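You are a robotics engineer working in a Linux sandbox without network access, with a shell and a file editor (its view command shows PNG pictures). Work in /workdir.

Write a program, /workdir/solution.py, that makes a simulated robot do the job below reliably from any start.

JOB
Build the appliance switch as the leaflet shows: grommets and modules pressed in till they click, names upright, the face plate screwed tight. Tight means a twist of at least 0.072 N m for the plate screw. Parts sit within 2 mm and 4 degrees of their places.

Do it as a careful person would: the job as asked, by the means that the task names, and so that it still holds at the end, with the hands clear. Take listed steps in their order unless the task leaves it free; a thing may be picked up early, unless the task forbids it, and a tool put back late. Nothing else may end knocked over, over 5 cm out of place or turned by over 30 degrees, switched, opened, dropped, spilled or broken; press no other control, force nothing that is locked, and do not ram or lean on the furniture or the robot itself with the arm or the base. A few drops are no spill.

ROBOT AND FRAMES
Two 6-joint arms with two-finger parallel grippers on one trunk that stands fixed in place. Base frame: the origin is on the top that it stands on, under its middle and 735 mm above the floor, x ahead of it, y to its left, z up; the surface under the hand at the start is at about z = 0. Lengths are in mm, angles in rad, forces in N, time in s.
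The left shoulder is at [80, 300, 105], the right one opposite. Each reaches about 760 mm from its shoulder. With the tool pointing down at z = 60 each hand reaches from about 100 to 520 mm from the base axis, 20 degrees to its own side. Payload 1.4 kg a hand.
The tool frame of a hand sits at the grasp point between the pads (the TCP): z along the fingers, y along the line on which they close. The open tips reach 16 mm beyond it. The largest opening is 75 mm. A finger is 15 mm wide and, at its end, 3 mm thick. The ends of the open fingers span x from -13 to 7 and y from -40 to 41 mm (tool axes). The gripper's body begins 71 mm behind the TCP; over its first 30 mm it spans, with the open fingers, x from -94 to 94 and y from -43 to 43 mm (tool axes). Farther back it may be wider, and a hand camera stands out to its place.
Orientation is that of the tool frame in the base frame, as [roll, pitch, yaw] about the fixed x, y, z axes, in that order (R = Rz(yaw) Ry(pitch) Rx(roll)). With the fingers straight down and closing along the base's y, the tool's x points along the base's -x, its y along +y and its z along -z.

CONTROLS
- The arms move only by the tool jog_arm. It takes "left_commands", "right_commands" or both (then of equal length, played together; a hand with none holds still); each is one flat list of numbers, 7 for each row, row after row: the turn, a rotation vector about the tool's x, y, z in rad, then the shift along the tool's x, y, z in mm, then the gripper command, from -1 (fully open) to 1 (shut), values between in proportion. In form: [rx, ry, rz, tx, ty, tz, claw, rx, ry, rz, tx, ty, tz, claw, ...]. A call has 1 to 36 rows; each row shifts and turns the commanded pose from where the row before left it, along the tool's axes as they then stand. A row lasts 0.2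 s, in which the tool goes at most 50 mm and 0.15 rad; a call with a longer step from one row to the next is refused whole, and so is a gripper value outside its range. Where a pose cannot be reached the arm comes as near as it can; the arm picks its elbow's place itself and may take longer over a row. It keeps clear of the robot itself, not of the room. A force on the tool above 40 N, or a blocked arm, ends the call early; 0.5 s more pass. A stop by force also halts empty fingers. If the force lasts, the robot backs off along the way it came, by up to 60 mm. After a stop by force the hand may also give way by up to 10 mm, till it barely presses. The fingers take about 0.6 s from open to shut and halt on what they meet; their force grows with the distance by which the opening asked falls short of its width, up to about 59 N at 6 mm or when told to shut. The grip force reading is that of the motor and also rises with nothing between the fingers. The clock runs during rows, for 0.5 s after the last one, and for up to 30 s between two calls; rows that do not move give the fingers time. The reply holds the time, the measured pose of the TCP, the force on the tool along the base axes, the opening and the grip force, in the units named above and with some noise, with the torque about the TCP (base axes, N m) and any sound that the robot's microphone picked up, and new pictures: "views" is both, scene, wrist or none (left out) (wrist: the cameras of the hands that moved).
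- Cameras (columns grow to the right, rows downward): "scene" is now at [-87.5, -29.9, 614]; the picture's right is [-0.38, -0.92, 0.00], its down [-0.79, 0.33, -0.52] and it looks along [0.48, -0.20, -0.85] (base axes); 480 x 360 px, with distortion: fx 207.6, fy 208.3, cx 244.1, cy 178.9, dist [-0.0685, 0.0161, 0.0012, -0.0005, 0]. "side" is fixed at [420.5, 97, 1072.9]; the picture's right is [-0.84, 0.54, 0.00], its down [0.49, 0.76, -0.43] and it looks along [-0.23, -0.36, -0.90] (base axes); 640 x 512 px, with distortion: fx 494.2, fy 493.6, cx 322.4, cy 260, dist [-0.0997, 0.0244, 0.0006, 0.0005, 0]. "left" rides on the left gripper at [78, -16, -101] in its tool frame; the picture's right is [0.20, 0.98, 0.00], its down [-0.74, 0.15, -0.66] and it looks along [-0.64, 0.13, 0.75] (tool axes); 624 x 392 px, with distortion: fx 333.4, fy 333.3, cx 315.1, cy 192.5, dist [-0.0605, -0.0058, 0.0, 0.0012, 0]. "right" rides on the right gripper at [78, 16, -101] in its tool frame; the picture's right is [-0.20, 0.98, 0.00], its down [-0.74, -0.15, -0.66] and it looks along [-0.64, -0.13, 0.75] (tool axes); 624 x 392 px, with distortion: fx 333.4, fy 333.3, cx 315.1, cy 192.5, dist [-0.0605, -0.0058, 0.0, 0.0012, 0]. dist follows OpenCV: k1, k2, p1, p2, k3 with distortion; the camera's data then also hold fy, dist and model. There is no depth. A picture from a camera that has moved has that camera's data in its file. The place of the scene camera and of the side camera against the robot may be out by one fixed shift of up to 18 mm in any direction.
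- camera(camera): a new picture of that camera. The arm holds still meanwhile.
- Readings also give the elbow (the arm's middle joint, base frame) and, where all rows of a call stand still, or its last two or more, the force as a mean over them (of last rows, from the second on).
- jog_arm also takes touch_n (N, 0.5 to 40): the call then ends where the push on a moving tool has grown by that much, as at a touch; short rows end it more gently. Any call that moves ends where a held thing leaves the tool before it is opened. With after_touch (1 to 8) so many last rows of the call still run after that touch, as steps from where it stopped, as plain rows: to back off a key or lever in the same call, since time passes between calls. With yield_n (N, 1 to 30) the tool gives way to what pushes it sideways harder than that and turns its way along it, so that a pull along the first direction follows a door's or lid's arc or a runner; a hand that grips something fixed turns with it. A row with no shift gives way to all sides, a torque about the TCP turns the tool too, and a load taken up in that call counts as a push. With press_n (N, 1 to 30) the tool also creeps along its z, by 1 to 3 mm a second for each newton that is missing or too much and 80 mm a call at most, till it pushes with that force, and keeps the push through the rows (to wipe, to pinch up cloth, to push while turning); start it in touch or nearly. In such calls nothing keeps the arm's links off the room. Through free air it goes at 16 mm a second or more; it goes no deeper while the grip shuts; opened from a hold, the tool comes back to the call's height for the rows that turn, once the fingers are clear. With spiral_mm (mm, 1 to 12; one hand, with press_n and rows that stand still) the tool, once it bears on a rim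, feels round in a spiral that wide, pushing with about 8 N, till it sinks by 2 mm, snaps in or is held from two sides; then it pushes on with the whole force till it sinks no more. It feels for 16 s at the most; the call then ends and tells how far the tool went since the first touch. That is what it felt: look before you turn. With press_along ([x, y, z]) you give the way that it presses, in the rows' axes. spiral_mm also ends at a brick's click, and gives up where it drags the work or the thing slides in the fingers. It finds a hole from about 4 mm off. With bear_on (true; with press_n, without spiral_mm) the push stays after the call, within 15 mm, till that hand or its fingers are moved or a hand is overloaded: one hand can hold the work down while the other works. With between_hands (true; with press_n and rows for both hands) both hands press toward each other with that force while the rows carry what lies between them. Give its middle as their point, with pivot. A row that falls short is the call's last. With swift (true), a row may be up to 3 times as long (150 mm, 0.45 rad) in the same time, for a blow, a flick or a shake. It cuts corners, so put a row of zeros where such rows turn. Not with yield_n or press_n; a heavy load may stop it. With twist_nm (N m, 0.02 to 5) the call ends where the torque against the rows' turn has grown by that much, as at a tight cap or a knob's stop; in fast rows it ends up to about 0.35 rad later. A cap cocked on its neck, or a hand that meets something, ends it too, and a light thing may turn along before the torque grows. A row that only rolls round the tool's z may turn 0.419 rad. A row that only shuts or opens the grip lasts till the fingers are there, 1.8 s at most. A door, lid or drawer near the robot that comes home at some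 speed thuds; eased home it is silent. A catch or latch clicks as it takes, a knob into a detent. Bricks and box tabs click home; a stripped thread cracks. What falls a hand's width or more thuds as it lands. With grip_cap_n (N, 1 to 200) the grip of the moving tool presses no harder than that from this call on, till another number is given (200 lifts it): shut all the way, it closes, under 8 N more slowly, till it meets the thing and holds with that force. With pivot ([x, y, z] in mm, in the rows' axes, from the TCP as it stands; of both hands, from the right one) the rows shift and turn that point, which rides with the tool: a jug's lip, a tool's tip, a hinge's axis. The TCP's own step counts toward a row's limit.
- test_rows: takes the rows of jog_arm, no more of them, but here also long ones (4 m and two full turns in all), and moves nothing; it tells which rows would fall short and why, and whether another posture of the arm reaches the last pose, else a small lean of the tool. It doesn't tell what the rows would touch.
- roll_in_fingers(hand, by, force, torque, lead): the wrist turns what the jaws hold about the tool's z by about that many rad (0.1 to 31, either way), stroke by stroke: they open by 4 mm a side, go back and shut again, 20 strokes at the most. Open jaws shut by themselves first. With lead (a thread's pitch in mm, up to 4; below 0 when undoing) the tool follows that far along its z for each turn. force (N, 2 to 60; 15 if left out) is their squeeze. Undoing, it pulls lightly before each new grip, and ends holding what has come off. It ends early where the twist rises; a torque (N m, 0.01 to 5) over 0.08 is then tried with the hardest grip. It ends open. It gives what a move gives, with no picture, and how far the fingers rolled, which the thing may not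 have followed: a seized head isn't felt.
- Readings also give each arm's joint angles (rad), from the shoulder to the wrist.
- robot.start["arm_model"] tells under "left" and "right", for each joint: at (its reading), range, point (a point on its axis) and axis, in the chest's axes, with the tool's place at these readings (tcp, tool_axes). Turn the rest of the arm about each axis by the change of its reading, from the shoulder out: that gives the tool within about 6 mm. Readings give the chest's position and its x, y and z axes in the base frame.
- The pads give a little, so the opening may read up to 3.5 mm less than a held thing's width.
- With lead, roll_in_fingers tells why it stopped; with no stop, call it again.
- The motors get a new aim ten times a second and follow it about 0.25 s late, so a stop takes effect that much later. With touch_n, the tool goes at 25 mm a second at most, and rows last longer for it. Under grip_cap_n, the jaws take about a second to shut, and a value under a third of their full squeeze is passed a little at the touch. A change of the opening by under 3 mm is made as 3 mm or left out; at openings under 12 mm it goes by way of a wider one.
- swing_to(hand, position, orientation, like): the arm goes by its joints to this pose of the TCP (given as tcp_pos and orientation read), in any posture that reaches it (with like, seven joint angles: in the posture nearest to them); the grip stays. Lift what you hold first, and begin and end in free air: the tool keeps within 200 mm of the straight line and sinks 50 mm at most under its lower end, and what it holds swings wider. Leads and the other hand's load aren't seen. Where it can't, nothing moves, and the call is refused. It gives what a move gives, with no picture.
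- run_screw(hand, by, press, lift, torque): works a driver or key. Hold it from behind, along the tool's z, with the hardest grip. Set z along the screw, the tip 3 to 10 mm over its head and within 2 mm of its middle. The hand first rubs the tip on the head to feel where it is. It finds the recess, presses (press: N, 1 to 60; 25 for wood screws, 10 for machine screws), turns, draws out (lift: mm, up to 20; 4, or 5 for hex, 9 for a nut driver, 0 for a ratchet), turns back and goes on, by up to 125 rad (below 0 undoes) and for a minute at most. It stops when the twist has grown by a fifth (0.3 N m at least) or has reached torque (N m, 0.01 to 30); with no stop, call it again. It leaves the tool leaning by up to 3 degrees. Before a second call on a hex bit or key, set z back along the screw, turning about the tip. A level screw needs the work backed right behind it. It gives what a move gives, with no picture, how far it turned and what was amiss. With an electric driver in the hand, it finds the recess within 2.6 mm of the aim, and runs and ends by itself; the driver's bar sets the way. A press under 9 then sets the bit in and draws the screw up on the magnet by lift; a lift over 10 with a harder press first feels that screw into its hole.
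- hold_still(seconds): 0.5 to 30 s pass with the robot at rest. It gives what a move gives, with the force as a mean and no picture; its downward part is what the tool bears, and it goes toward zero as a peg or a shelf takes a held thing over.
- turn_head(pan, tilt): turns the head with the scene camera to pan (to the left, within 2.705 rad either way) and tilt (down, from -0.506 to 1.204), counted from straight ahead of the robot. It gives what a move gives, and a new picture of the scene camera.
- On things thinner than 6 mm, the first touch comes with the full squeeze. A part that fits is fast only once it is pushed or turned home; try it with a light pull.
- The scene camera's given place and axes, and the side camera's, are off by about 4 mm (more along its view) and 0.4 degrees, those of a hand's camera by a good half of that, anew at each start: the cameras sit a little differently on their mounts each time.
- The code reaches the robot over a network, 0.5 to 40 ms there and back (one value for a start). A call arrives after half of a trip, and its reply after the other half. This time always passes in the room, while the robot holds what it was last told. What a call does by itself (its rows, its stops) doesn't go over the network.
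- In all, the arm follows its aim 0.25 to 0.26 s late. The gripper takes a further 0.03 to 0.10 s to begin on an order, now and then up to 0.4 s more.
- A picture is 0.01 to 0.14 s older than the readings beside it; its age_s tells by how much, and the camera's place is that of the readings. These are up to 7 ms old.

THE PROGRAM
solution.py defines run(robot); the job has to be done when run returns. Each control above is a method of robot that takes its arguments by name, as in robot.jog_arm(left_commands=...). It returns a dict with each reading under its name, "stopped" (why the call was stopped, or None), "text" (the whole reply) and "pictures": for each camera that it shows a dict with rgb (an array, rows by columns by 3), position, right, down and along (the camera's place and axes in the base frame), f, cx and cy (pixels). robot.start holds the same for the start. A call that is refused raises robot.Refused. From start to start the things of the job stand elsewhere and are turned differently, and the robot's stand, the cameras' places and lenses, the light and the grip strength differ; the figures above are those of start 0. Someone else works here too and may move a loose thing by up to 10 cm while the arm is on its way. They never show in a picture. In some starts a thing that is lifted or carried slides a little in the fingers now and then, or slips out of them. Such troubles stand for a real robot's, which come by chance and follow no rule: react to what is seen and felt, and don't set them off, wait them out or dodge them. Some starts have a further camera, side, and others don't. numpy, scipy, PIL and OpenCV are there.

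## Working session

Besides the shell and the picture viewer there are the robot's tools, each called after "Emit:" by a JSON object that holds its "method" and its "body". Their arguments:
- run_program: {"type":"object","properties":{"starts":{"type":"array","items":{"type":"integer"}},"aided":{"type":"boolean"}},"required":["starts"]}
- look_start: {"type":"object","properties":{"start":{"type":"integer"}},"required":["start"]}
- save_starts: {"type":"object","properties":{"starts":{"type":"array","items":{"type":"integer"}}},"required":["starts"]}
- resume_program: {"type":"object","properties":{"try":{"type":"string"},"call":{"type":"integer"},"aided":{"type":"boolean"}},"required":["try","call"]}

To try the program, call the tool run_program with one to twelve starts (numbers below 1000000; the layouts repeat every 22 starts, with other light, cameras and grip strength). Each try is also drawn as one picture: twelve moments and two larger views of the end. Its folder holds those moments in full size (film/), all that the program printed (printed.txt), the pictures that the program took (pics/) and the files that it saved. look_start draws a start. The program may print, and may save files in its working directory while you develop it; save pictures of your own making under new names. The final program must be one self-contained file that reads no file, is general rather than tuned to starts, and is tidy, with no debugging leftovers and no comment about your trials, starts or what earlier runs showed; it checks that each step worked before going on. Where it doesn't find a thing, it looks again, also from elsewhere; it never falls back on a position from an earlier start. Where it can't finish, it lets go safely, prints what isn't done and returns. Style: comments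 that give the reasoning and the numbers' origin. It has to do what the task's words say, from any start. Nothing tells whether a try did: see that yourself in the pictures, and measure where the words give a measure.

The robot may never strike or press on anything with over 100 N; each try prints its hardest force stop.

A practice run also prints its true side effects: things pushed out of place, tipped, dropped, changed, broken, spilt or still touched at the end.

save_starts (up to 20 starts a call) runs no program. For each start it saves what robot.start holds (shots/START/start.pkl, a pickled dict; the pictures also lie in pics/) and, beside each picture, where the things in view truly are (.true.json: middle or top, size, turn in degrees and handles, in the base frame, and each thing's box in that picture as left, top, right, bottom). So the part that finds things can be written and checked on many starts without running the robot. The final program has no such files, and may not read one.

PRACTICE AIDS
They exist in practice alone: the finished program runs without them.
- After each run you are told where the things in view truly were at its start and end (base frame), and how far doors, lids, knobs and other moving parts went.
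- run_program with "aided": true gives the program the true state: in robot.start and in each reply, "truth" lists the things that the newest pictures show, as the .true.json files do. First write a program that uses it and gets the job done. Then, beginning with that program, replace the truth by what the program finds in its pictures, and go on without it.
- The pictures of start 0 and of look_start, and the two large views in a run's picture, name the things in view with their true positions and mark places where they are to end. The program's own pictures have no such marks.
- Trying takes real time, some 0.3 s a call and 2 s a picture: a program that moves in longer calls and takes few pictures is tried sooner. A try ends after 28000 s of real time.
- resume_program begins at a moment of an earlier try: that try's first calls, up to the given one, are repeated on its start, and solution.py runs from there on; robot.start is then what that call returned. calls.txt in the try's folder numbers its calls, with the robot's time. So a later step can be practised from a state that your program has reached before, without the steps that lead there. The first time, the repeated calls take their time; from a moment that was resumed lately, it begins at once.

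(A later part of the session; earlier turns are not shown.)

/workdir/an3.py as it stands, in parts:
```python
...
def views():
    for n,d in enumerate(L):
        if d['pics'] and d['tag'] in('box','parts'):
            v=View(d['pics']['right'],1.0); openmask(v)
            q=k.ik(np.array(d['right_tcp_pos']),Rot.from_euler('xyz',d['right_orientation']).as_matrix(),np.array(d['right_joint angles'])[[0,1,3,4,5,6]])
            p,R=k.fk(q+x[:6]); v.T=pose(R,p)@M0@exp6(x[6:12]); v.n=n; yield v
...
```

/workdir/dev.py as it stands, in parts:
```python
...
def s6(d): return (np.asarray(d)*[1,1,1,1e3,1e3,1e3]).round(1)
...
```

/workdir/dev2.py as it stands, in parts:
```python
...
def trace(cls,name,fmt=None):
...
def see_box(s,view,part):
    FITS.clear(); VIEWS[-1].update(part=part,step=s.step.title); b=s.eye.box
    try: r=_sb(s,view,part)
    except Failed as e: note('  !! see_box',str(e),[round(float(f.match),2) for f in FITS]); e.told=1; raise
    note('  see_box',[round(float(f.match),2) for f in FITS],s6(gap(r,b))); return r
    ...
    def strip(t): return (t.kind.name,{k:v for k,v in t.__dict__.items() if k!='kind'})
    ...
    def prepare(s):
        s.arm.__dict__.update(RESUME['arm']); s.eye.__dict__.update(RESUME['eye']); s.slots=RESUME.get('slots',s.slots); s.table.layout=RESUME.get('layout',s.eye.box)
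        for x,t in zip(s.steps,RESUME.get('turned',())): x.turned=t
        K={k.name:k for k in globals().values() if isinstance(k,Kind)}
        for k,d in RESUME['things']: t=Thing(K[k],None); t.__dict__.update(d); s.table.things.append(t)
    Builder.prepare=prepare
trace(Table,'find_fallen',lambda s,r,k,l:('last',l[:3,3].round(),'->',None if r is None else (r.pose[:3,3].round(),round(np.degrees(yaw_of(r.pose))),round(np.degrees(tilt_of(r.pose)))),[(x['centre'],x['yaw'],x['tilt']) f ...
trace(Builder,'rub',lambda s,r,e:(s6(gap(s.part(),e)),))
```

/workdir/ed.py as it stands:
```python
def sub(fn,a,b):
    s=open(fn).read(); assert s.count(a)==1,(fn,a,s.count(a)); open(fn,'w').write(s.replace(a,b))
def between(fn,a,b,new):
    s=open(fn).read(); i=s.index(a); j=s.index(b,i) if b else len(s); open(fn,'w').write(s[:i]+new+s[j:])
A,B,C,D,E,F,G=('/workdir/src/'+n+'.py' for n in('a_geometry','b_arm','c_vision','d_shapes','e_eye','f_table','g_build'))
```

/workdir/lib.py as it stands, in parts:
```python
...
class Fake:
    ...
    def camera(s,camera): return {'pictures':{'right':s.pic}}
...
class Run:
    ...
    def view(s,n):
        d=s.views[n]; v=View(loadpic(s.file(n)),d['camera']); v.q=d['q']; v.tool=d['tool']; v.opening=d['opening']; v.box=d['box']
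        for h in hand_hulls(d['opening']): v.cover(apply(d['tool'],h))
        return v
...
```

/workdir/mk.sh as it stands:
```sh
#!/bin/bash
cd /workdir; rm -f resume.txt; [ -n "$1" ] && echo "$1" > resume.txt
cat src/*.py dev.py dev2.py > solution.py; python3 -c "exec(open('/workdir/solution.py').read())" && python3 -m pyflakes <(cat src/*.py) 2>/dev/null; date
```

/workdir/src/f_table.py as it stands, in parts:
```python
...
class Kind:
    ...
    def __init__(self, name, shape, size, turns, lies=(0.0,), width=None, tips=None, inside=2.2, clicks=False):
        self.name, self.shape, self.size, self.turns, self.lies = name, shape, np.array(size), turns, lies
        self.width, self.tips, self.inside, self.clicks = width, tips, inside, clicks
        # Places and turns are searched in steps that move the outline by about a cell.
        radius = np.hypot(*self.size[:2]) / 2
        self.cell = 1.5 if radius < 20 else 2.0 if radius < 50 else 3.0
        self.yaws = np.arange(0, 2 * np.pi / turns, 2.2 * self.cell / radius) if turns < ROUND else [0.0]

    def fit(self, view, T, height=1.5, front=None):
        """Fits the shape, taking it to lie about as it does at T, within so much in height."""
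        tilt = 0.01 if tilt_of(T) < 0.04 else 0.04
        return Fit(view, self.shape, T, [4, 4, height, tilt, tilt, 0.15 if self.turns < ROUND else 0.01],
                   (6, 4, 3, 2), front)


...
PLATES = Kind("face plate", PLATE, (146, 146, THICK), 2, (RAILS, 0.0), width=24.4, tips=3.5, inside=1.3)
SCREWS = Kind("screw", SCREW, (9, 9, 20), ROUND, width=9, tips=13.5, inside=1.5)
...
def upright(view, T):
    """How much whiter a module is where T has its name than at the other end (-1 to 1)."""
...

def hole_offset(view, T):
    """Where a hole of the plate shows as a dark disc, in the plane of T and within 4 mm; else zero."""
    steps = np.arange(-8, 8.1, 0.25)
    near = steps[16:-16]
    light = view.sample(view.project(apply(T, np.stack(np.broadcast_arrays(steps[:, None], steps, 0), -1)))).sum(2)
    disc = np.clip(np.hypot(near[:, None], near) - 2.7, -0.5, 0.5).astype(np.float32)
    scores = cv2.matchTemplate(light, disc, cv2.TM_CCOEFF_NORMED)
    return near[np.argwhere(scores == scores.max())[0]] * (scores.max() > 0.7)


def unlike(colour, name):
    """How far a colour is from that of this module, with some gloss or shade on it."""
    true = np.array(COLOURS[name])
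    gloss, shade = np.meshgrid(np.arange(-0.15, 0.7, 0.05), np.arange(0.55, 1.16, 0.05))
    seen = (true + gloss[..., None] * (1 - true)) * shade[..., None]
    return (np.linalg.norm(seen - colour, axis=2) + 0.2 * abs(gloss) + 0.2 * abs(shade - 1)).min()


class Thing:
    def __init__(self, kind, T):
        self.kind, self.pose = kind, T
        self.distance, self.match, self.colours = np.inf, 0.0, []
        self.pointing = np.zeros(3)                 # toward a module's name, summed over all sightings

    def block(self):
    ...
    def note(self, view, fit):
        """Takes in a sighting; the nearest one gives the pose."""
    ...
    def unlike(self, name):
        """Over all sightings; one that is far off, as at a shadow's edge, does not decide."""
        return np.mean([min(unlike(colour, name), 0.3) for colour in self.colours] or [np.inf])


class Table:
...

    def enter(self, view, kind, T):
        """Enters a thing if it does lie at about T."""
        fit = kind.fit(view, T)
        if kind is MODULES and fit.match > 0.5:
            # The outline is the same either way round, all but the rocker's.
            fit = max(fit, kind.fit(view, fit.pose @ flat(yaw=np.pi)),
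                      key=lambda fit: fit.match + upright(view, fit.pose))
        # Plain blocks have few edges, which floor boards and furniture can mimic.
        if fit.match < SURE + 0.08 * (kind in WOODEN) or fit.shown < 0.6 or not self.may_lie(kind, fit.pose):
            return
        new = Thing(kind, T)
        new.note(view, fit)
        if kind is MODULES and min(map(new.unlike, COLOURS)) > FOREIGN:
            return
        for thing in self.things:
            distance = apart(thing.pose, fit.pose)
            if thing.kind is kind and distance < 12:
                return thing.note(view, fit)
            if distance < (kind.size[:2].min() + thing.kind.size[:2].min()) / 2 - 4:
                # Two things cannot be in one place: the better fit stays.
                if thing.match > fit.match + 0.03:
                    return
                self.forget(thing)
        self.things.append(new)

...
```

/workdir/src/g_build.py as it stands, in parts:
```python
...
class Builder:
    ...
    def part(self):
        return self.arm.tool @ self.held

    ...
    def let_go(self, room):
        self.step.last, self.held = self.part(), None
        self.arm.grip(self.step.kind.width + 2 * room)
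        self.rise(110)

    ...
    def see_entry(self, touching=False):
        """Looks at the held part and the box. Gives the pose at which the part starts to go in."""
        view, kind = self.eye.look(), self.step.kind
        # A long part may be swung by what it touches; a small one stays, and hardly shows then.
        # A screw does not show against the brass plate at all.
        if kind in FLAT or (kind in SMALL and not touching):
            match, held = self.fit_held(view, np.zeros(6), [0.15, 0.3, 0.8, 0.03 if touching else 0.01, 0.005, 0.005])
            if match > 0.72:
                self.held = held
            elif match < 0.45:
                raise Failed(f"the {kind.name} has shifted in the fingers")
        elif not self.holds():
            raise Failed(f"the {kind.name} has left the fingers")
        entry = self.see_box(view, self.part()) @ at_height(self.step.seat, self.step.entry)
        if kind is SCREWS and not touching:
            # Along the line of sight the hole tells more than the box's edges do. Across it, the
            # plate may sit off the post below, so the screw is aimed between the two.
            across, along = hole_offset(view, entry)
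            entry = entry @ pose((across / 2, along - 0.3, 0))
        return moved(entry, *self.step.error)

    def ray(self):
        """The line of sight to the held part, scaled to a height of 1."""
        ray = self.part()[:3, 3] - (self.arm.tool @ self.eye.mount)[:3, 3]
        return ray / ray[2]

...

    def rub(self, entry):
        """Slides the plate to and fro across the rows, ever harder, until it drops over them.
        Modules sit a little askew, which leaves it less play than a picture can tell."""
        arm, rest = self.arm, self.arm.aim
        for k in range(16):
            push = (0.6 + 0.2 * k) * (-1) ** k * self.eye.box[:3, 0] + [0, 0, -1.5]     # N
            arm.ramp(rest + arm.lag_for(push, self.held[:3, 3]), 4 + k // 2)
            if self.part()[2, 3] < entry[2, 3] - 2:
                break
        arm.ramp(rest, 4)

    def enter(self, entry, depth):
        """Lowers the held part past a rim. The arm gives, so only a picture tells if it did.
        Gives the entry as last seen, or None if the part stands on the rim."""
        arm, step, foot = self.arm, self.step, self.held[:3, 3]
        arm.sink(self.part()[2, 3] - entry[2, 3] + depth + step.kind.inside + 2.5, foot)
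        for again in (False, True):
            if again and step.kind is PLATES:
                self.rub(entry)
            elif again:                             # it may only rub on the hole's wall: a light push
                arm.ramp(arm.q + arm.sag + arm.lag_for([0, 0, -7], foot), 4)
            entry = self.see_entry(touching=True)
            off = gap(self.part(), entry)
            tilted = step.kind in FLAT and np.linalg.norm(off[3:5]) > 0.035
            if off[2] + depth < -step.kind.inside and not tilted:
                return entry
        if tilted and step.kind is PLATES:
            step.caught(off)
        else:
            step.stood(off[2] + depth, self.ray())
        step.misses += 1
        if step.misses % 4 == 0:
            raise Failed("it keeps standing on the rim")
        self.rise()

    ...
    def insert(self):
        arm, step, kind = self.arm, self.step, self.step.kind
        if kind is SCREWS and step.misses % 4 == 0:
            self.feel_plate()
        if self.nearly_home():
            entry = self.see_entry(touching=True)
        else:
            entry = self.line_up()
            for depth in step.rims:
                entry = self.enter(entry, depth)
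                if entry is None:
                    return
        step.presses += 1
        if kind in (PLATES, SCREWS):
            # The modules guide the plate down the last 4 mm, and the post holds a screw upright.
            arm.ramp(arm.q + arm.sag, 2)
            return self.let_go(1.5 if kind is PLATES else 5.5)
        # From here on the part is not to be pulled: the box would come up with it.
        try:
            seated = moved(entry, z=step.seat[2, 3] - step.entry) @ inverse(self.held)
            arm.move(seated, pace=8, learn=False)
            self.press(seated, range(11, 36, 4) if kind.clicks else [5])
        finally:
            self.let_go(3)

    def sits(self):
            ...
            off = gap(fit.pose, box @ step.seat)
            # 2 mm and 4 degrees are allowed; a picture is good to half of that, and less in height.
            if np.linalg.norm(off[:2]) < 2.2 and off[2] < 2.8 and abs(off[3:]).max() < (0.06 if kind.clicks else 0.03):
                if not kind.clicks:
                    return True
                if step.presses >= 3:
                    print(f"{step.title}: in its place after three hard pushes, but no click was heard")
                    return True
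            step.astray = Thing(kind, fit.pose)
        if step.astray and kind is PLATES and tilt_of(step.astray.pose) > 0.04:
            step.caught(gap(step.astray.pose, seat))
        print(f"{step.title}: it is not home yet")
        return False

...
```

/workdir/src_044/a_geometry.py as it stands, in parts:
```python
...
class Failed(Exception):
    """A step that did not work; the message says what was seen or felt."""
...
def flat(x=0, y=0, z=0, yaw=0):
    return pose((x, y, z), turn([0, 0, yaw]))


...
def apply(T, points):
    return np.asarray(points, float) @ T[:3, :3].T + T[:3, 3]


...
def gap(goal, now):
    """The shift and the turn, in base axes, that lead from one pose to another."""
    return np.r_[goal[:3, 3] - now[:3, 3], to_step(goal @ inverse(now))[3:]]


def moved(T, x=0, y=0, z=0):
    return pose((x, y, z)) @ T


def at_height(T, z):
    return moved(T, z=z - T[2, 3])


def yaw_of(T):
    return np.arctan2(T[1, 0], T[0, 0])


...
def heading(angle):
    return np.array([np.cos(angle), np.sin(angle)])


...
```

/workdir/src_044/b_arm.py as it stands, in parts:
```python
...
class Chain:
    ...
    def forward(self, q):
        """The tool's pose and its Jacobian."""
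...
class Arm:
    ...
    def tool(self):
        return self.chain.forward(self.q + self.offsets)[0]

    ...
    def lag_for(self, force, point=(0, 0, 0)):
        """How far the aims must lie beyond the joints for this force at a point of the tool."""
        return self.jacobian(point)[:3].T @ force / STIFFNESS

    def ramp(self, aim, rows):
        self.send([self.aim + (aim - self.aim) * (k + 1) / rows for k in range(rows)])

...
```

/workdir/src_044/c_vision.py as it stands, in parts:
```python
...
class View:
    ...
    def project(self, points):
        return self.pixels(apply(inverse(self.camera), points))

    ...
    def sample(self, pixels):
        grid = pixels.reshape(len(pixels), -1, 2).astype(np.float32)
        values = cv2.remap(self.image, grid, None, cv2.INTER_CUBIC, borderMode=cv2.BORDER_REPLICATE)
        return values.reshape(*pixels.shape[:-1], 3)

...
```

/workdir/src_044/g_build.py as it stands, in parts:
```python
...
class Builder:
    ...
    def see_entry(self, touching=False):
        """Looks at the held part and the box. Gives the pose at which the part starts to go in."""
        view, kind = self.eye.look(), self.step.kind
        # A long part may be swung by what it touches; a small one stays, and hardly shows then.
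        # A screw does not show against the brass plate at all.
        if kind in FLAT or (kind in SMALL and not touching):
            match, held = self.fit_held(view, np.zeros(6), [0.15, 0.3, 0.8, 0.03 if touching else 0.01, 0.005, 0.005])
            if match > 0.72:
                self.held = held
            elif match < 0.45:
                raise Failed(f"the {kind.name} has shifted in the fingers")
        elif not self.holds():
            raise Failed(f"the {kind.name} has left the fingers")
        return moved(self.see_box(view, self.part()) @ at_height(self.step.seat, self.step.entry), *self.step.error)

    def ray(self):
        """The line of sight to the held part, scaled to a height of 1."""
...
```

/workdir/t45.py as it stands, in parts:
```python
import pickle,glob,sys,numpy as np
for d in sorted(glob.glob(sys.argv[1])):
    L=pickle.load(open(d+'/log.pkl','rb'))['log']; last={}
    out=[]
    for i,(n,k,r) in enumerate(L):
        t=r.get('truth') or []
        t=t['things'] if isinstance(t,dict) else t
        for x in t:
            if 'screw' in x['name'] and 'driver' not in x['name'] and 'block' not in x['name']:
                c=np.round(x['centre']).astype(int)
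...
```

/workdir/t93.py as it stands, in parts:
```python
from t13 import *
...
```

```bash
cd /workdir && cp -r src src_046 && python3 - <<'E'
from ed import *
between(F,'def hole_offset(','def unlike(','')
between(G,'        entry = self.see_box(view, self.part()) @ at_height(self.step.seat, self.step.entry)\n','    def ray(self)',
'''        return moved(self.see_box(view, self.part()) @ at_height(self.step.seat, self.step.entry), *self.step.error)

''')
between(G,'    def rub(self, entry):','    def enter(self',
'''    def rub(self, rim):
        """Slides the part to and fro, ever harder, until it drops past a rim at this height.

        Modules sit a little askew, which leaves the plate less play across the rows than a picture
        can tell. The plate in turn may sit off the posts, so a screw feels to all sides, in a star.
        """
        arm, rest, foot = self.arm, self.arm.aim, self.held[:3, 3]
        corner, gain = (np.pi, 0.2) if self.step.kind is PLATES else (2.4, 0.12)
        for k in range(16):
            push = (0.6 + gain * k) * heading(yaw_of(self.eye.box) + corner * k)         # N
            arm.ramp(rest + arm.lag_for([*push, -1.5], foot), 4 + k // 2)
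            if self.part()[2, 3] < rim - 2:
                break
        arm.ramp(rest, 4)

''')
sub(G,'''            if again and step.kind is PLATES:
                self.rub(entry)
''','''            if again and step.kind in (PLATES, SCREWS):
                self.rub(entry[2, 3] - depth)
''')
sub(G,'''        step.presses += 1
        if kind in (PLATES, SCREWS):
            # The modules guide the plate down the last 4 mm, and the post holds a screw upright.
            arm.ramp(arm.q + arm.sag, 2)
            return self.let_go(1.5 if kind is PLATES else 5.5)
''','''        if kind in (PLATES, SCREWS):
            # The modules guide the plate down the last 4 mm, and the post holds a screw upright.
            height = arm.tool[2, 3]
            arm.ramp(arm.q + arm.sag, 2)
            if arm.tool[2, 3] > height + 2:         # easing off lifts the hand by 1 mm at the most
                raise Failed(f"the {kind.name} has jumped out again")
            step.presses += 1
            return self.let_go(1.5 if kind is PLATES else 5.5)
        step.presses += 1
''')
sub(G,'''            step.astray = Thing(kind, fit.pose)
''','''            step.astray = Thing(kind, fit.pose, sure=True)
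''')
sub(F,'''    def __init__(self, kind, T):
        self.kind, self.pose = kind, T
        self.distance, self.match, self.colours = np.inf, 0.0, []
        self.pointing = np.zeros(3)                 # toward a module's name, summed over all sightings
''','''    def __init__(self, kind, T, sure=False):
        self.kind, self.pose = kind, T
        self.distance, self.match, self.colours = np.inf, 0.0, []
        # Toward a module's name, summed over all sightings, since glare can spoil a single one.
        self.pointing = 3 * T[:3, 0] if sure else np.zeros(3)
''')
sub('dev2.py',"trace(Builder,'rub',lambda s,r,e:(s6(gap(s.part(),e)),))","""_rub=Builder.rub
def rub(s,rim):
    n=len(MOVES); p=s.part(); _rub(s,rim)
    note('  rub',*[((s.arm.chain.forward(m[4]+s.arm.offsets)[0]@s.held)[:3,3]-[*p[:2,3],rim]).round(1) for m in MOVES[n:]])
Builder.rub=rub""")
sub('dev2.py',"t=Thing(K[k],None)","t=Thing(K[k],np.eye(4))")
E
grep -n "== .* screw\|== hood" runs/046_start118/notes.txt runs/046_start127/notes.txt runs/046_start117/notes.txt | head; ./mk.sh "046_start118|right screw|right screw"
```

```text
runs/046_start118/notes.txt:132:[214 v64 321s] == hood module call 214
runs/046_start118/notes.txt:301:[477 v131 681s] == left screw call 477
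runs/046_start118/notes.txt:336:[559 v150 882s] == right screw call 559
runs/046_start127/notes.txt:129:[205 v61 328s] == hood module call 205
runs/046_start127/notes.txt:330:[512 v139 828s] == left screw call 512
runs/046_start127/notes.txt:629:[1072 v297 2237s] == right screw call 1072
runs/046_start127/notes.txt:652:[1122 v309 2324s] == start left screw call 1122
runs/046_start127/notes.txt:661:[1171 v310 2485s] == start right screw call 1171
runs/046_start127/notes.txt:670:[1224 v311 2647s] == tighten left screw call 1224
runs/046_start127/notes.txt:683:[1318 v312 2923s] == tighten right screw call 1318
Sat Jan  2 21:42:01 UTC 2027
```

Emit:
{"method": "resume_program", "body": {"try": "046_start118", "call": 559, "aided": true}}

```text
start 118: the program ran to its end; ended at 1195 s after 143 calls; force stops 0; side effects: none; picture: runs/049_start118/film.png
truly, at the start (base frame, mm): grid yoke middle [214.0, -59.0, 22.0], turned -98.0 degrees; grid yoke middle [291.0, -69.0, 22.0], turned -98.0 degrees; face plate middle [417.0, -86.0, 22.0], turned -98.0 degrees; cable grommet middle [408.0, -469.0, 8.0], turned -92.0 degrees; cable grommet middle [408.0, -520.0, 8.0], turned -114.0 degrees; oven switch module middle [342.0, -519.0, 17.0], turned -84.0 degrees; hob switch module middle [252.0, -569.0, 17.0], turned -63.0 degrees; hood switch module middle [353.0, -667.0, 17.0], turned -121.0 degrees; boiling tap switch module middle [159.0, -365.0, 17.0], turned -84.0 degrees; fridge switch module middle [143.0, -602.0, 17.0], turned -75.0 degrees; freezer switch module middle [399.0, -580.0, 17.0], turned -96.0 degrees; dishwasher switch module middle [179.0, -505.0, 17.0], turned -68.0 degrees; wine cooler switch module middle [297.0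, -466.0, 17.0], turned -111.0 degrees; plate screw middle [475.0, -546.0, 21.0], turned -72.0 degrees; leg socket middle [356.0, 243.0, 28.0], turned -90.0 degrees; levelling foot middle [465.0, 243.0, 21.0], turned -90.0 degrees
truly, at the end (base frame, mm): grid yoke middle [323.0, -295.0, 52.0], turned -90.0 degrees; grid yoke middle [387.0, -295.0, 52.0], turned -90.0 degrees; face plate middle [355.0, -294.0, 64.0], turned -90.0 degrees; cable grommet middle [367.0, -267.0, 23.0], turned -153.0 degrees; cable grommet middle [367.0, -323.0, 23.0], turned 7.0 degrees; oven switch module middle [387.0, -254.0, 56.0], turned -91.0 degrees; hob switch module middle [387.0, -281.0, 56.0], turned -90.0 degrees; hood switch module middle [387.0, -308.0, 56.0], turned -90.0 degrees; boiling tap switch module middle [387.0, -335.0, 56.0], turned -90.0 degrees; fridge switch module middle [323.0, -254.0, 57.0], turned -91.0 degrees; freezer switch module middle [324.0, -281.0, 56.0], turned -90.0 degrees; dishwasher switch module middle [324.0, -308.0, 56.0], turned -91.0 degrees; wine cooler switch module middle [323.0, -335.0, 56.0], turned -90.0 degrees; leg socket middle [356.0, 243.0, 28.0], turned -90.0 degrees; levelling foot middle [465.0, 243.0, 21.0], turned -90.0 degrees; socket block middle [310.0, 243.0, 9.0], turned -90.0 degrees
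truly, parts that move: way bar (green end pushed in: it drives in; red: o slides from -5 (shut) to 5 (open) mm: 5 at the start, 5 to 5 on the way, 5 at the end
The switch is built.
```

```bash
cd /workdir; grep -v "see_box\|confirm" runs/049_start118/notes.txt | cut -c1-420; python3 t45.py 'runs/049_*'
```

```text
[0 v-1 0s] == right screw call 559
[0 v-1 0s]   plan_grasp [ 463. -549.   12.] yaw -42 z [ 0.   -0.56 -0.83] aside 0 open 23 room 0.9
[23 v4 927s]   shut_on 7.70 57.50 held [ 7.9 -0.  26.3] off 0.12
[28 v5 935s]   find_held 1.00 n3 [  0.3  -0.1   0.4   0.7 -18.5   0.6] 7.70
[28 v5 935s]   pick_screw done
[32 v7 946s]   see_entry [ 2.6  9.2 -0.8 -1.6 42.2 -7.9]
[35 v7 952s]   feel_plate [ 1.35 -0.47 -0.77]
[54 v11 1002s]   line_up [  1.8  -0.6   7.8  -4.4 -48.4  -0.4] shift [0. 0.]
[56 v12 1006s]   see_entry [  2.1  -0.6   0.6  -4.9 -25.2   1.8]
[73 v12 1044s]   rub [ 1.  -0.1  0.6] [0.9 0.8 0.4] [ 0.9 -1.3  0.5] [1.4 1.1 0.5] [ 0.9 -1.   0.3] [ 1.9 -0.8  0.6] [2.  0.8 0.3] [ 1.6 -2.   0.6] [4.3 0.9 0.6] [3.5 0.5 0.4] [ 3.6 -3.6  0.8] [4.3 1.1 0.6] [ 3.2 -2.1  0.4] [ 6.8 -1.5  1.4] [5.8 0.6 0.5] [ 5.  -5.7  0.8] [ 5.8 -2.8  1.1]
[74 v13 1044s]   see_entry [  8.1  -4.3   0.3  -8.6 -32.2  -7.7]
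[77 v13 1050s]   enter on the rim 0
[77 v13 1050s]   insert done
[92 v16 1088s]   line_up [  1.7  -0.2   8.6  -7.4 -51.7  -0.6] shift [-0.4   0.14]
[94 v17 1093s]   see_entry [  1.6  -0.3   0.4  -5.4 -23.8   2.2]
[111 v17 1130s]   rub [ 1.7 -0.4  0.2] [1.6 0.1 0.1] [ 1.5 -1.6  0.2] [2.2 0.8 0.1] [ 1.4 -1.2 -0.1] [ 2.9 -1.6  0.3] [2.9 0.9 0.2] [ 2.5 -2.2  0.2] [5.5 0.4 0.5] [ 4.8 -0.4 -0.1] [ 5.2 -4.   0.6] [5.6 1.  0.2] [ 4.5 -2.1  0.3] [ 7.  -1.6  0.9] [6.3 0.2 0.2] [ 5.4 -7.   0.6] [ 5.9 -4.3  0.6]
[112 v18 1130s]   see_entry [  8.   -5.1   0.1 -17.7 -27.6  -6.5]
[115 v18 1136s]   enter on the rim 0
[115 v18 1136s]   insert done
[128 v22 1170s]   line_up [  1.    0.3   7.7  -5.1 -49.7  -2. ] shift [-0.51  0.37]
[130 v23 1175s]   see_entry [-1.2  0.1 -2.9 -2.1 -8.7 -1.6]
[132 v24 1180s]   see_entry [-0.7  0.3 -9.8  3.9 15.9 -0.6]
[137 v24 1188s]   insert done
[137 v24 1188s]   sits True
049_start118 29L[355, -235, 67] 130R[355, -355, 69] 133R[355, -355, 67]
```

```bash
cd /workdir && cat > t96.py <<'E'
from t93 import *
import re
from multiprocessing import Pool
def hole(view,T):
    steps=np.arange(-10,10.1,.25); near=steps[16:-16]
    light=view.sample(view.project(apply(T,np.stack(np.broadcast_arrays(steps[:,None],steps,0),-1)))).sum(2)
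    disc=np.clip(np.hypot(near[:,None],near)-2.7,-.5,.5).astype(np.float32)
    sc=cv2.matchTemplate(light,disc,cv2.TM_CCOEFF_NORMED)
    return sc.max(),T[:2,:2]@near[np.argwhere(sc==sc.max())[0]]
for d in sys.argv[1:]:
    r=Run(d); title=None; sh=None; offs=[]
    for l in open(r.d+'/notes.txt'):
        if '==' in l: title=l.split('==')[1].split('call')[0].strip()
        if title not in('left screw','right screw'): continue
        m=re.match(r'\[(\d+) v(\d+) \d+s\]\s+(?:!! )?(\w+) (.*)',l)
        if not m: continue
        nums=np.array(re.findall(r'-?\d+\.?\d*',m[4]),float); n=int(m[2])
        if m[3]=='line_up': sh=nums[6:]; lu=nums[:2]; offs=[]
        if m[3]=='see_entry' and sh is not None and abs(nums[1])<5: offs.append((n,nums[:3]))
        if m[3] in('enter','insert') and offs:
            n,o=offs[-1]; v=r.view(n); p=r.views[n]['part']; ray=p[:3,3]-v.camera[:3,3]; ray/=ray[2]
            if o[2]>-3:
                sc,h=hole(v,flat(*p[:3,3]))
                print(d[-12:],title[0],n,'lu',lu,'shift',sh,'first',(offs[0][1][:2]-offs[0][1][2]*ray[:2]).round(1),'second',(o[:2]-o[2]*ray[:2]).round(1),'by hole',(-h).round(1),'%.2f'%sc,'ray %.1f'%ray[0])
            else: print(d[-12:],title[0],n,'lu',lu,'shift',sh,'IN',o)
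            offs=[]
E
python3 t96.py runs/045_start118 runs/045_start108 runs/045_start111 runs/045_start117 | head -70
```

```text
045_start118 l 166 lu [2.1 0.7] shift [0. 0.] first [0.8 1. ] second [0.6 1. ] by hole [5.2 2.2] 0.60 ray -1.4
045_start118 l 172 lu [2.2 1.2] shift [ 0.12 -0.04] first [1.  1.6] second [0.8 1.7] by hole [5.2 3. ] 0.63 ray -1.4
045_start118 l 178 lu [1.5 1. ] shift [-0.16  0.24] first [0.3 0.9] second [0.1 0.9] by hole [5.2 2. ] 0.54 ray -1.4
045_start118 l 183 lu [ 1.9 -0.3] shift [ 0.3  -0.72] first [1.4 0. ] second [1.1 0.2] by hole [5.  1.2] 0.67 ray -1.3
045_start118 l 191 lu [2.7 1.1] shift [0.68 0.54] first [1.6 1. ] second [1.6 1.1] by hole [5.5 2.2] 0.74 ray -1.4
045_start118 l 198 lu [0.7 0.3] shift [-0.77 -0.2 ] IN [ -1.3   0.1 -10.9]
045_start118 r 212 lu [ 1.7 -0. ] shift [0. 0.] first [ 1.7 -0.4] second [ 1.8 -0.4] by hole [6. 2.] 0.77 ray -2.1
045_start118 r 216 lu [ 1.4 -0.4] shift [-0.41  0.15] first [ 1.2 -0.8] second [ 1.4 -0.8] by hole [6.  1.5] 0.84 ray -2.1
045_start118 r 220 lu [ 0.9 -0.1] shift [-0.78  0.47] first [-0.5  0. ] second [-0.4  0. ] by hole [4.8 2.2] 0.84 ray -2.1
045_start118 r 226 lu [ 1.5 -0.2] shift [-0.13 -0.57] first [ 1.1 -1.4] second [ 1.  -1.3] by hole [5.8 1. ] 0.82 ray -2.1
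045_start118 r 234 lu [1.8 0.2] shift [0.31 0.68] first [0.7 0.2] second [0.8 0.2] by hole [5.8 2.2] 0.86 ray -2.3
045_start118 r 240 lu [ 1.  -0.4] shift [-0.87 -0.16] first [-0.7 -0.1] second [-0.6 -0.1] by hole [4.5 2. ] 0.84 ray -2.3
045_start118 r 246 lu [ 2.5 -1.2] shift [ 1.02 -0.6 ] first [ 2.3 -1.2] second [ 2.1 -1.2] by hole [6.  0.8] 0.68 ray -2.2
045_start118 r 252 lu [1.6 0.6] shift [-0.12  1.01] first [0.5 0.9] second [1.1 0.9] by hole [6.  2.8] 0.84 ray -2.2
045_start118 r 261 lu [ 1.8 -1.2] shift [-0.26 -1.16] first [ 0.5 -1.4] second [ 0.5 -1.4] by hole [5.2 0.8] 0.84 ray -2.3
045_start118 r 266 lu [3.2 0.2] shift [1.24 0.42] first [2.8 0.1] second [2.4 0.3] by hole [6. 2.] 0.53 ray -2.3
045_start118 r 271 lu [0.7 0.3] shift [-1.09  0.46] first [-0.3  0.3] second [0.2 0.2] by hole [5.  2.2] 0.85 ray -2.3
045_start118 r 276 lu [ 2.4 -1.3] shift [ 0.82 -1.36] first [ 0.9 -1.2] second [ 1.  -1.2] by hole [5.8 0.8] 0.84 ray -2.3
045_start118 r 285 lu [3.  0.3] shift [0.65 1.35] first [4.4 0.6] second [4.5 0.7] by hole [2.5 0.8] 0.24 ray -2.4
045_start118 r 291 lu [ 1.8 -0.5] shift [ 0.07 -0.02] first [ 1.8 -0.6] second [ 1.6 -0.6] by hole [6.  1.5] 0.77 ray -2.4
045_start118 r 297 lu [ 1.1 -0.6] shift [-0.31  0.29] first [1.7 0.1] second [1.6 0.2] by hole [6. 2.] 0.78 ray -2.4
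045_start118 r 303 lu [ 2.  -0.4] shift [ 0.15 -0.67] first [ 1.8 -1.7] second [ 1.5 -1.6] by hole [6.  0.2] 0.81 ray -2.4
045_start118 r 311 lu [2.2 0.5] shift [0.64 0.56] first [ 2.8 -0.3] second [ 2.5 -0.2] by hole [6.  1.8] 0.65 ray -2.6
045_start118 r 316 lu [ 0.7 -0.2] shift [-1.03 -0.1 ] first [ 0.7 -0.3] second [ 0.6 -0.2] by hole [5.5 1.8] 0.84 ray -2.6
045_start118 r 322 lu [ 2.6 -0.6] shift [ 1.   -0.59] first [ 2.5 -0.8] second [ 2.  -0.8] by hole [6. 1.] 0.69 ray -2.6
045_start118 r 328 lu [1.3 0.5] shift [-0.22  1.04] first [0.7 0.6] second [0.7 0.6] by hole [5.5 2.5] 0.82 ray -2.6
045_start118 r 337 lu [ 2.1 -1.8] shift [-0.29 -1.15] first [ 2.5 -2.3] second [ 2.5 -2.1] by hole [ 6.  -0.2] 0.78 ray -2.8
045_start118 r 343 lu [3.  0.1] shift [1.23 0.43] first [2.4 0.1] second [2.9 0.1] by hole [6.  1.8] 0.57 ray -2.8
045_start118 r 348 lu [0.9 0.4] shift [-1.15  0.48] first [ 3.3 -0.4] second [ 3.  -0.4] by hole [6.  1.5] 0.78 ray -2.8
045_start118 r 354 lu [ 2.2 -1.6] shift [ 0.5  -1.25] first [ 3.1 -2.1] second [ 1.6 -1.7] by hole [ 6.  -0.2] 0.80 ray -2.8
045_start118 r 363 lu [2.7 0.7] shift [1.08 1.2 ] first [ 3.9 -0. ] second [2.4 0.3] by hole [6. 2.] 0.57 ray -3.0
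045_start118 r 369 lu [ 2.2 -0.5] shift [ 0.48 -0.17] first [ 5.5 -1.1] second [ 3.5 -0.6] by hole [1.2 2.5] 0.35 ray -3.0
045_start118 r 374 lu [ 1.8 -0.2] shift [0.23 0.1 ] first [ 3.8 -0.6] second [ 2.7 -0.3] by hole [6.  1.5] 0.66 ray -3.0
045_start118 r 380 lu [ 2.2 -1.4] shift [ 0.49 -0.79] first [ 3.4 -1.9] second [ 2.9 -1.8] by hole [ 6. -0.] 0.74 ray -3.0
045_start118 r 389 lu [2.6 0.6] shift [0.55 0.59] first [4.9 0.7] second [4. 1.] by hole [6.  2.2] 0.33 ray -2.9
045_start118 r 394 lu [ 1.5 -0.5] shift [-0.29 -0.37] first [ 1.7 -0.4] second [0.2 0. ] by hole [4.8 1.8] 0.83 ray -2.9
045_start118 r 400 lu [ 3.6 -1.1] shift [ 1.73 -0.86] first [ 5.1 -1.4] second [ 4.7 -1.2] by hole [0.8 2.8] 0.36 ray -2.9
045_start118 r 405 lu [2.2 0.9] shift [0.04 0.95] first [2.8 0.6] second [1.9 0.7] by hole [5.5 2.8] 0.79 ray -2.9
045_start118 r 414 lu [ 1.5 -1.3] shift [-0.34 -1.13] first [ 2.6 -1.6] second [ 1.6 -1.3] by hole [6.  0.2] 0.80 ray -3.0
045_start118 r 420 lu [ 3.6 -0.1] shift [1.73 0.24] first [ 3.4 -0.3] second [ 3.1 -0.2] by hole [6.  1.2] 0.49 ray -2.9
045_start118 r 426 lu [1.2 0.1] shift [-0.68  0.31] first [ 1.4 -0.4] second [ 0.2 -0.2] by hole [4.2 1.8] 0.85 ray -3.0
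045_start118 r 432 lu [ 2.4 -1.3] shift [ 0.94 -1.41] first [ 4.6 -1.7] second [ 3.3 -1.4] by hole [6.  0.2] 0.50 ray -3.0
045_start118 r 441 lu [3.2 0.7] shift [1.32 1.11] first [4.4 0.5] second [2.8 0.9] by hole [6.  2.2] 0.62 ray -3.1
045_start118 r 447 lu [ 2.5 -0.5] shift [ 0.78 -0.28] first [ 2.9 -1. ] second [ 2.1 -0.8] by hole [6. 1.] 0.74 ray -3.1
045_start118 r 451 lu [ 2.2 -0. ] shift [0.3  0.07] first [ 4.1 -0.3] second [ 3.1 -0.1] by hole [6.  1.5] 0.66 ray -3.2
045_start118 r 455 lu [ 2.8 -1.2] shift [ 0.78 -0.89] first [ 2.7 -1.2] second [ 2.3 -1.2] by hole [6.  0.8] 0.79 ray -3.2
045_start118 r 464 lu [3.2 1.3] shift [0.89 0.47] first [4.3 0.3] second [4.9 0.4] by hole [6. 2.] 0.42 ray -3.0
045_start118 r 470 lu [ 1.2 -0.9] shift [-0.49 -0.3 ] first [ 4.4 -1.1] second [ 3.1 -0.8] by hole [6.  0.8] 0.68 ray -3.0
045_start118 r 474 lu [ 3.4 -1.1] shift [ 1.56 -0.8 ] first [ 5.5 -1.2] second [ 5.  -1.1] by hole [1. 3.] 0.44 ray -3.1
045_start118 r 478 lu [2.1 0.7] shift [0.12 0.92] first [3.5 0.4] second [2.4 0.6] by hole [6.  2.5] 0.75 ray -3.1
045_start118 r 485 lu [ 1.9 -1.9] shift [ 0.2  -1.33] first [ 3.5 -2.2] second [ 2.7 -2. ] by hole [ 6. -0.] 0.73 ray -3.2
045_start118 r 491 lu [3.5 0.3] shift [1.6  0.29] first [ 4.6 -0. ] second [3.2 0.4] by hole [6. 2.] 0.54 ray -3.1
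045_start108 l 142 lu [1.6 0.4] shift [0. 0.] IN [ -0.9   0.  -10. ]
045_start108 r 154 lu [ 1.6 -0.5] shift [0. 0.] first [ 1.2 -0.7] second [ 1.2 -0.6] by hole [ 5.2 -0. ] 0.57 ray -1.0
045_start108 r 160 lu [ 1.7 -0.4] shift [-0.23  0.09] first [1.2 0.1] second [1.3 0. ] by hole [5.5 0.5] 0.53 ray -1.0
045_start108 r 166 lu [1.6 0.2] shift [-0.32  0.3 ] IN [ -0.8   0.2 -10.7]
045_start111 l 167 lu [1.5 0.4] shift [0. 0.] first [1.1 0.5] second [1.  0.6] by hole [6.  2.2] 0.38 ray -0.8
045_start111 l 173 lu [1.9 0.4] shift [ 0.13 -0.05] IN [ -0.7   0.5 -11.4]
045_start111 r 186 lu [ 1.6 -0.1] shift [0. 0.] IN [-0.5  0.1 -9.9]
045_start117 l 173 lu [1.6 0.1] shift [0. 0.] IN [-1.1 -1.1 -8.2]
045_start117 l 179 lu [ 1.9 -0. ] shift [ 0.14 -0.05] first [ 1.1 -0.8] second [ 1.  -0.8] by hole [6.  1.2] 0.48 ray -0.8
045_start117 l 186 lu [1.5 0.7] shift [-0.32  0.3 ] IN [ -0.9   0.4 -11.5]
045_start117 r 200 lu [ 2.  -0.5] shift [0. 0.] IN [ -0.    0.1 -11.2]
```

```bash
cd /workdir; ls; wc -l src/*.py; cat mk.sh; cat ed.py; diff src/g_build.py src_046/g_build.py
```

```text
D1.pkl
an1.py
an2.py
an3.py
an4.py
an5.py
an6.py
an7.py
an8.py
ba0.py
boxfit.py
cal0.pkl
col.pkl
crop.py
dev.py
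dev2.py
dev3.py
dev4.py
dev5.py
dev6.py
dev7.py
dev8.py
ed.py
ex1.py
ex10.py
ex11.py
ex2.py
ex3.py
ex4.py
ex5.py
ex6.py
ex7.py
ex8.py
ex9.py
ex_lib.py
excal.py
exp.txt
expR.pkl
flex.pkl
geo.py
grom.pkl
held.pkl
hole.pkl
kin.py
lib.py
mk.sh
mont.py
o1.txt
o2.txt
pics
resume.txt
runs
sh.py
shots
solution.py
src
src_024
src_028
src_031
src_036
src_039
src_044
src_046
start0
summ.py
t1.py
t10.py
t11.py
t12.py
t13.py
t14.py
t15.py
t16.py
t17.py
t18.py
t19.py
t2.py
t20.py
t21.py
t22.py
t23.py
t3.py
t30.py
t31.py
t32.py
t33.py
t34.py
t35.py
t36.py
t37.py
t38.py
t39.py
t4.py
t40.py
t41.py
t42.py
t43.py
t44.py
t45.py
t46.py
t47.py
t48.py
t49.py
t5.py
t50.py
t51.py
t52.py
t6.py
t60.py
t61.py
t62.py
t63.py
t64.py
t65.py
t66.py
t67.py
t68.py
t69.py
t7.py
t70.py
t71.py
t72.py
t8.py
t80.py
t81.py
t82.py
t83.py
t84.py
t85.py
t86.py
t87.py
t9.py
t90.py
t91.py
t92.py
t93.py
t94.py
t95.py
t96.py
v
vis0.py
   88 src/a_geometry.py
  312 src/b_arm.py
  209 src/c_vision.py
  160 src/d_shapes.py
  168 src/e_eye.py
  286 src/f_table.py
  639 src/g_build.py
 1862 total
#!/bin/bash
cd /workdir; rm -f resume.txt; [ -n "$1" ] && echo "$1" > resume.txt
cat src/*.py dev.py dev2.py > solution.py; python3 -c "exec(open('/workdir/solution.py').read())" && python3 -m pyflakes <(cat src/*.py) 2>/dev/null; date
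def sub(fn,a,b):
    s=open(fn).read(); assert s.count(a)==1,(fn,a,s.count(a)); open(fn,'w').write(s.replace(a,b))
def between(fn,a,b,new):
    s=open(fn).read(); i=s.index(a); j=s.index(b,i) if b else len(s); open(fn,'w').write(s[:i]+new+s[j:])
A,B,C,D,E,F,G=('/workdir/src/'+n+'.py' for n in('a_geometry','b_arm','c_vision','d_shapes','e_eye','f_table','g_build'))
390c390,396
<         return moved(self.see_box(view, self.part()) @ at_height(self.step.seat, self.step.entry), *self.step.error)
---
>         entry = self.see_box(view, self.part()) @ at_height(self.step.seat, self.step.entry)
>         if kind is SCREWS and not touching:
>             # Along the line of sight the hole tells more than the box's edges do. Across it, the
>             # plate may sit off the post below, so the screw is aimed between the two.
>             across, along = hole_offset(view, entry)
>             entry = entry @ pose((across / 2, along - 0.3, 0))
>         return moved(entry, *self.step.error)
426,433c432,435
<     def rub(self, rim):
<         """Slides the part to and fro, ever harder, until it drops past a rim at this height.
< 
<         Modules sit a little askew, which leaves the plate less play across the rows than a picture
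<         can tell. The plate in turn may sit off the posts, so a screw feels to all sides, in a star.
<         """
<         arm, rest, foot = self.arm, self.arm.aim, self.held[:3, 3]
<         corner, gain = (np.pi, 0.2) if self.step.kind is PLATES else (2.4, 0.12)
---
>     def rub(self, entry):
>         """Slides the plate to and fro across the rows, ever harder, until it drops over them.
>         Modules sit a little askew, which leaves it less play than a picture can tell."""
>         arm, rest = self.arm, self.arm.aim
435,437c437,439
<             push = (0.6 + gain * k) * heading(yaw_of(self.eye.box) + corner * k)         # N
<             arm.ramp(rest + arm.lag_for([*push, -1.5], foot), 4 + k // 2)
<             if self.part()[2, 3] < rim - 2:
---
>             push = (0.6 + 0.2 * k) * (-1) ** k * self.eye.box[:3, 0] + [0, 0, -1.5]     # N
>             arm.ramp(rest + arm.lag_for(push, self.held[:3, 3]), 4 + k // 2)
>             if self.part()[2, 3] < entry[2, 3] - 2:
447,448c449,450
<             if again and step.kind in (PLATES, SCREWS):
<                 self.rub(entry[2, 3] - depth)
---
>             if again and step.kind is PLATES:
>                 self.rub(entry)
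491a494
>         step.presses += 1
494d496
<             height = arm.tool[2, 3]
496,498d497
<             if arm.tool[2, 3] > height + 2:         # easing off lifts the hand by 1 mm at the most
<                 raise Failed(f"the {kind.name} has jumped out again")
<             step.presses += 1
500d498
<         step.presses += 1
539c537
<             step.astray = Thing(kind, fit.pose, sure=True)
---
>             step.astray = Thing(kind, fit.pose)
```

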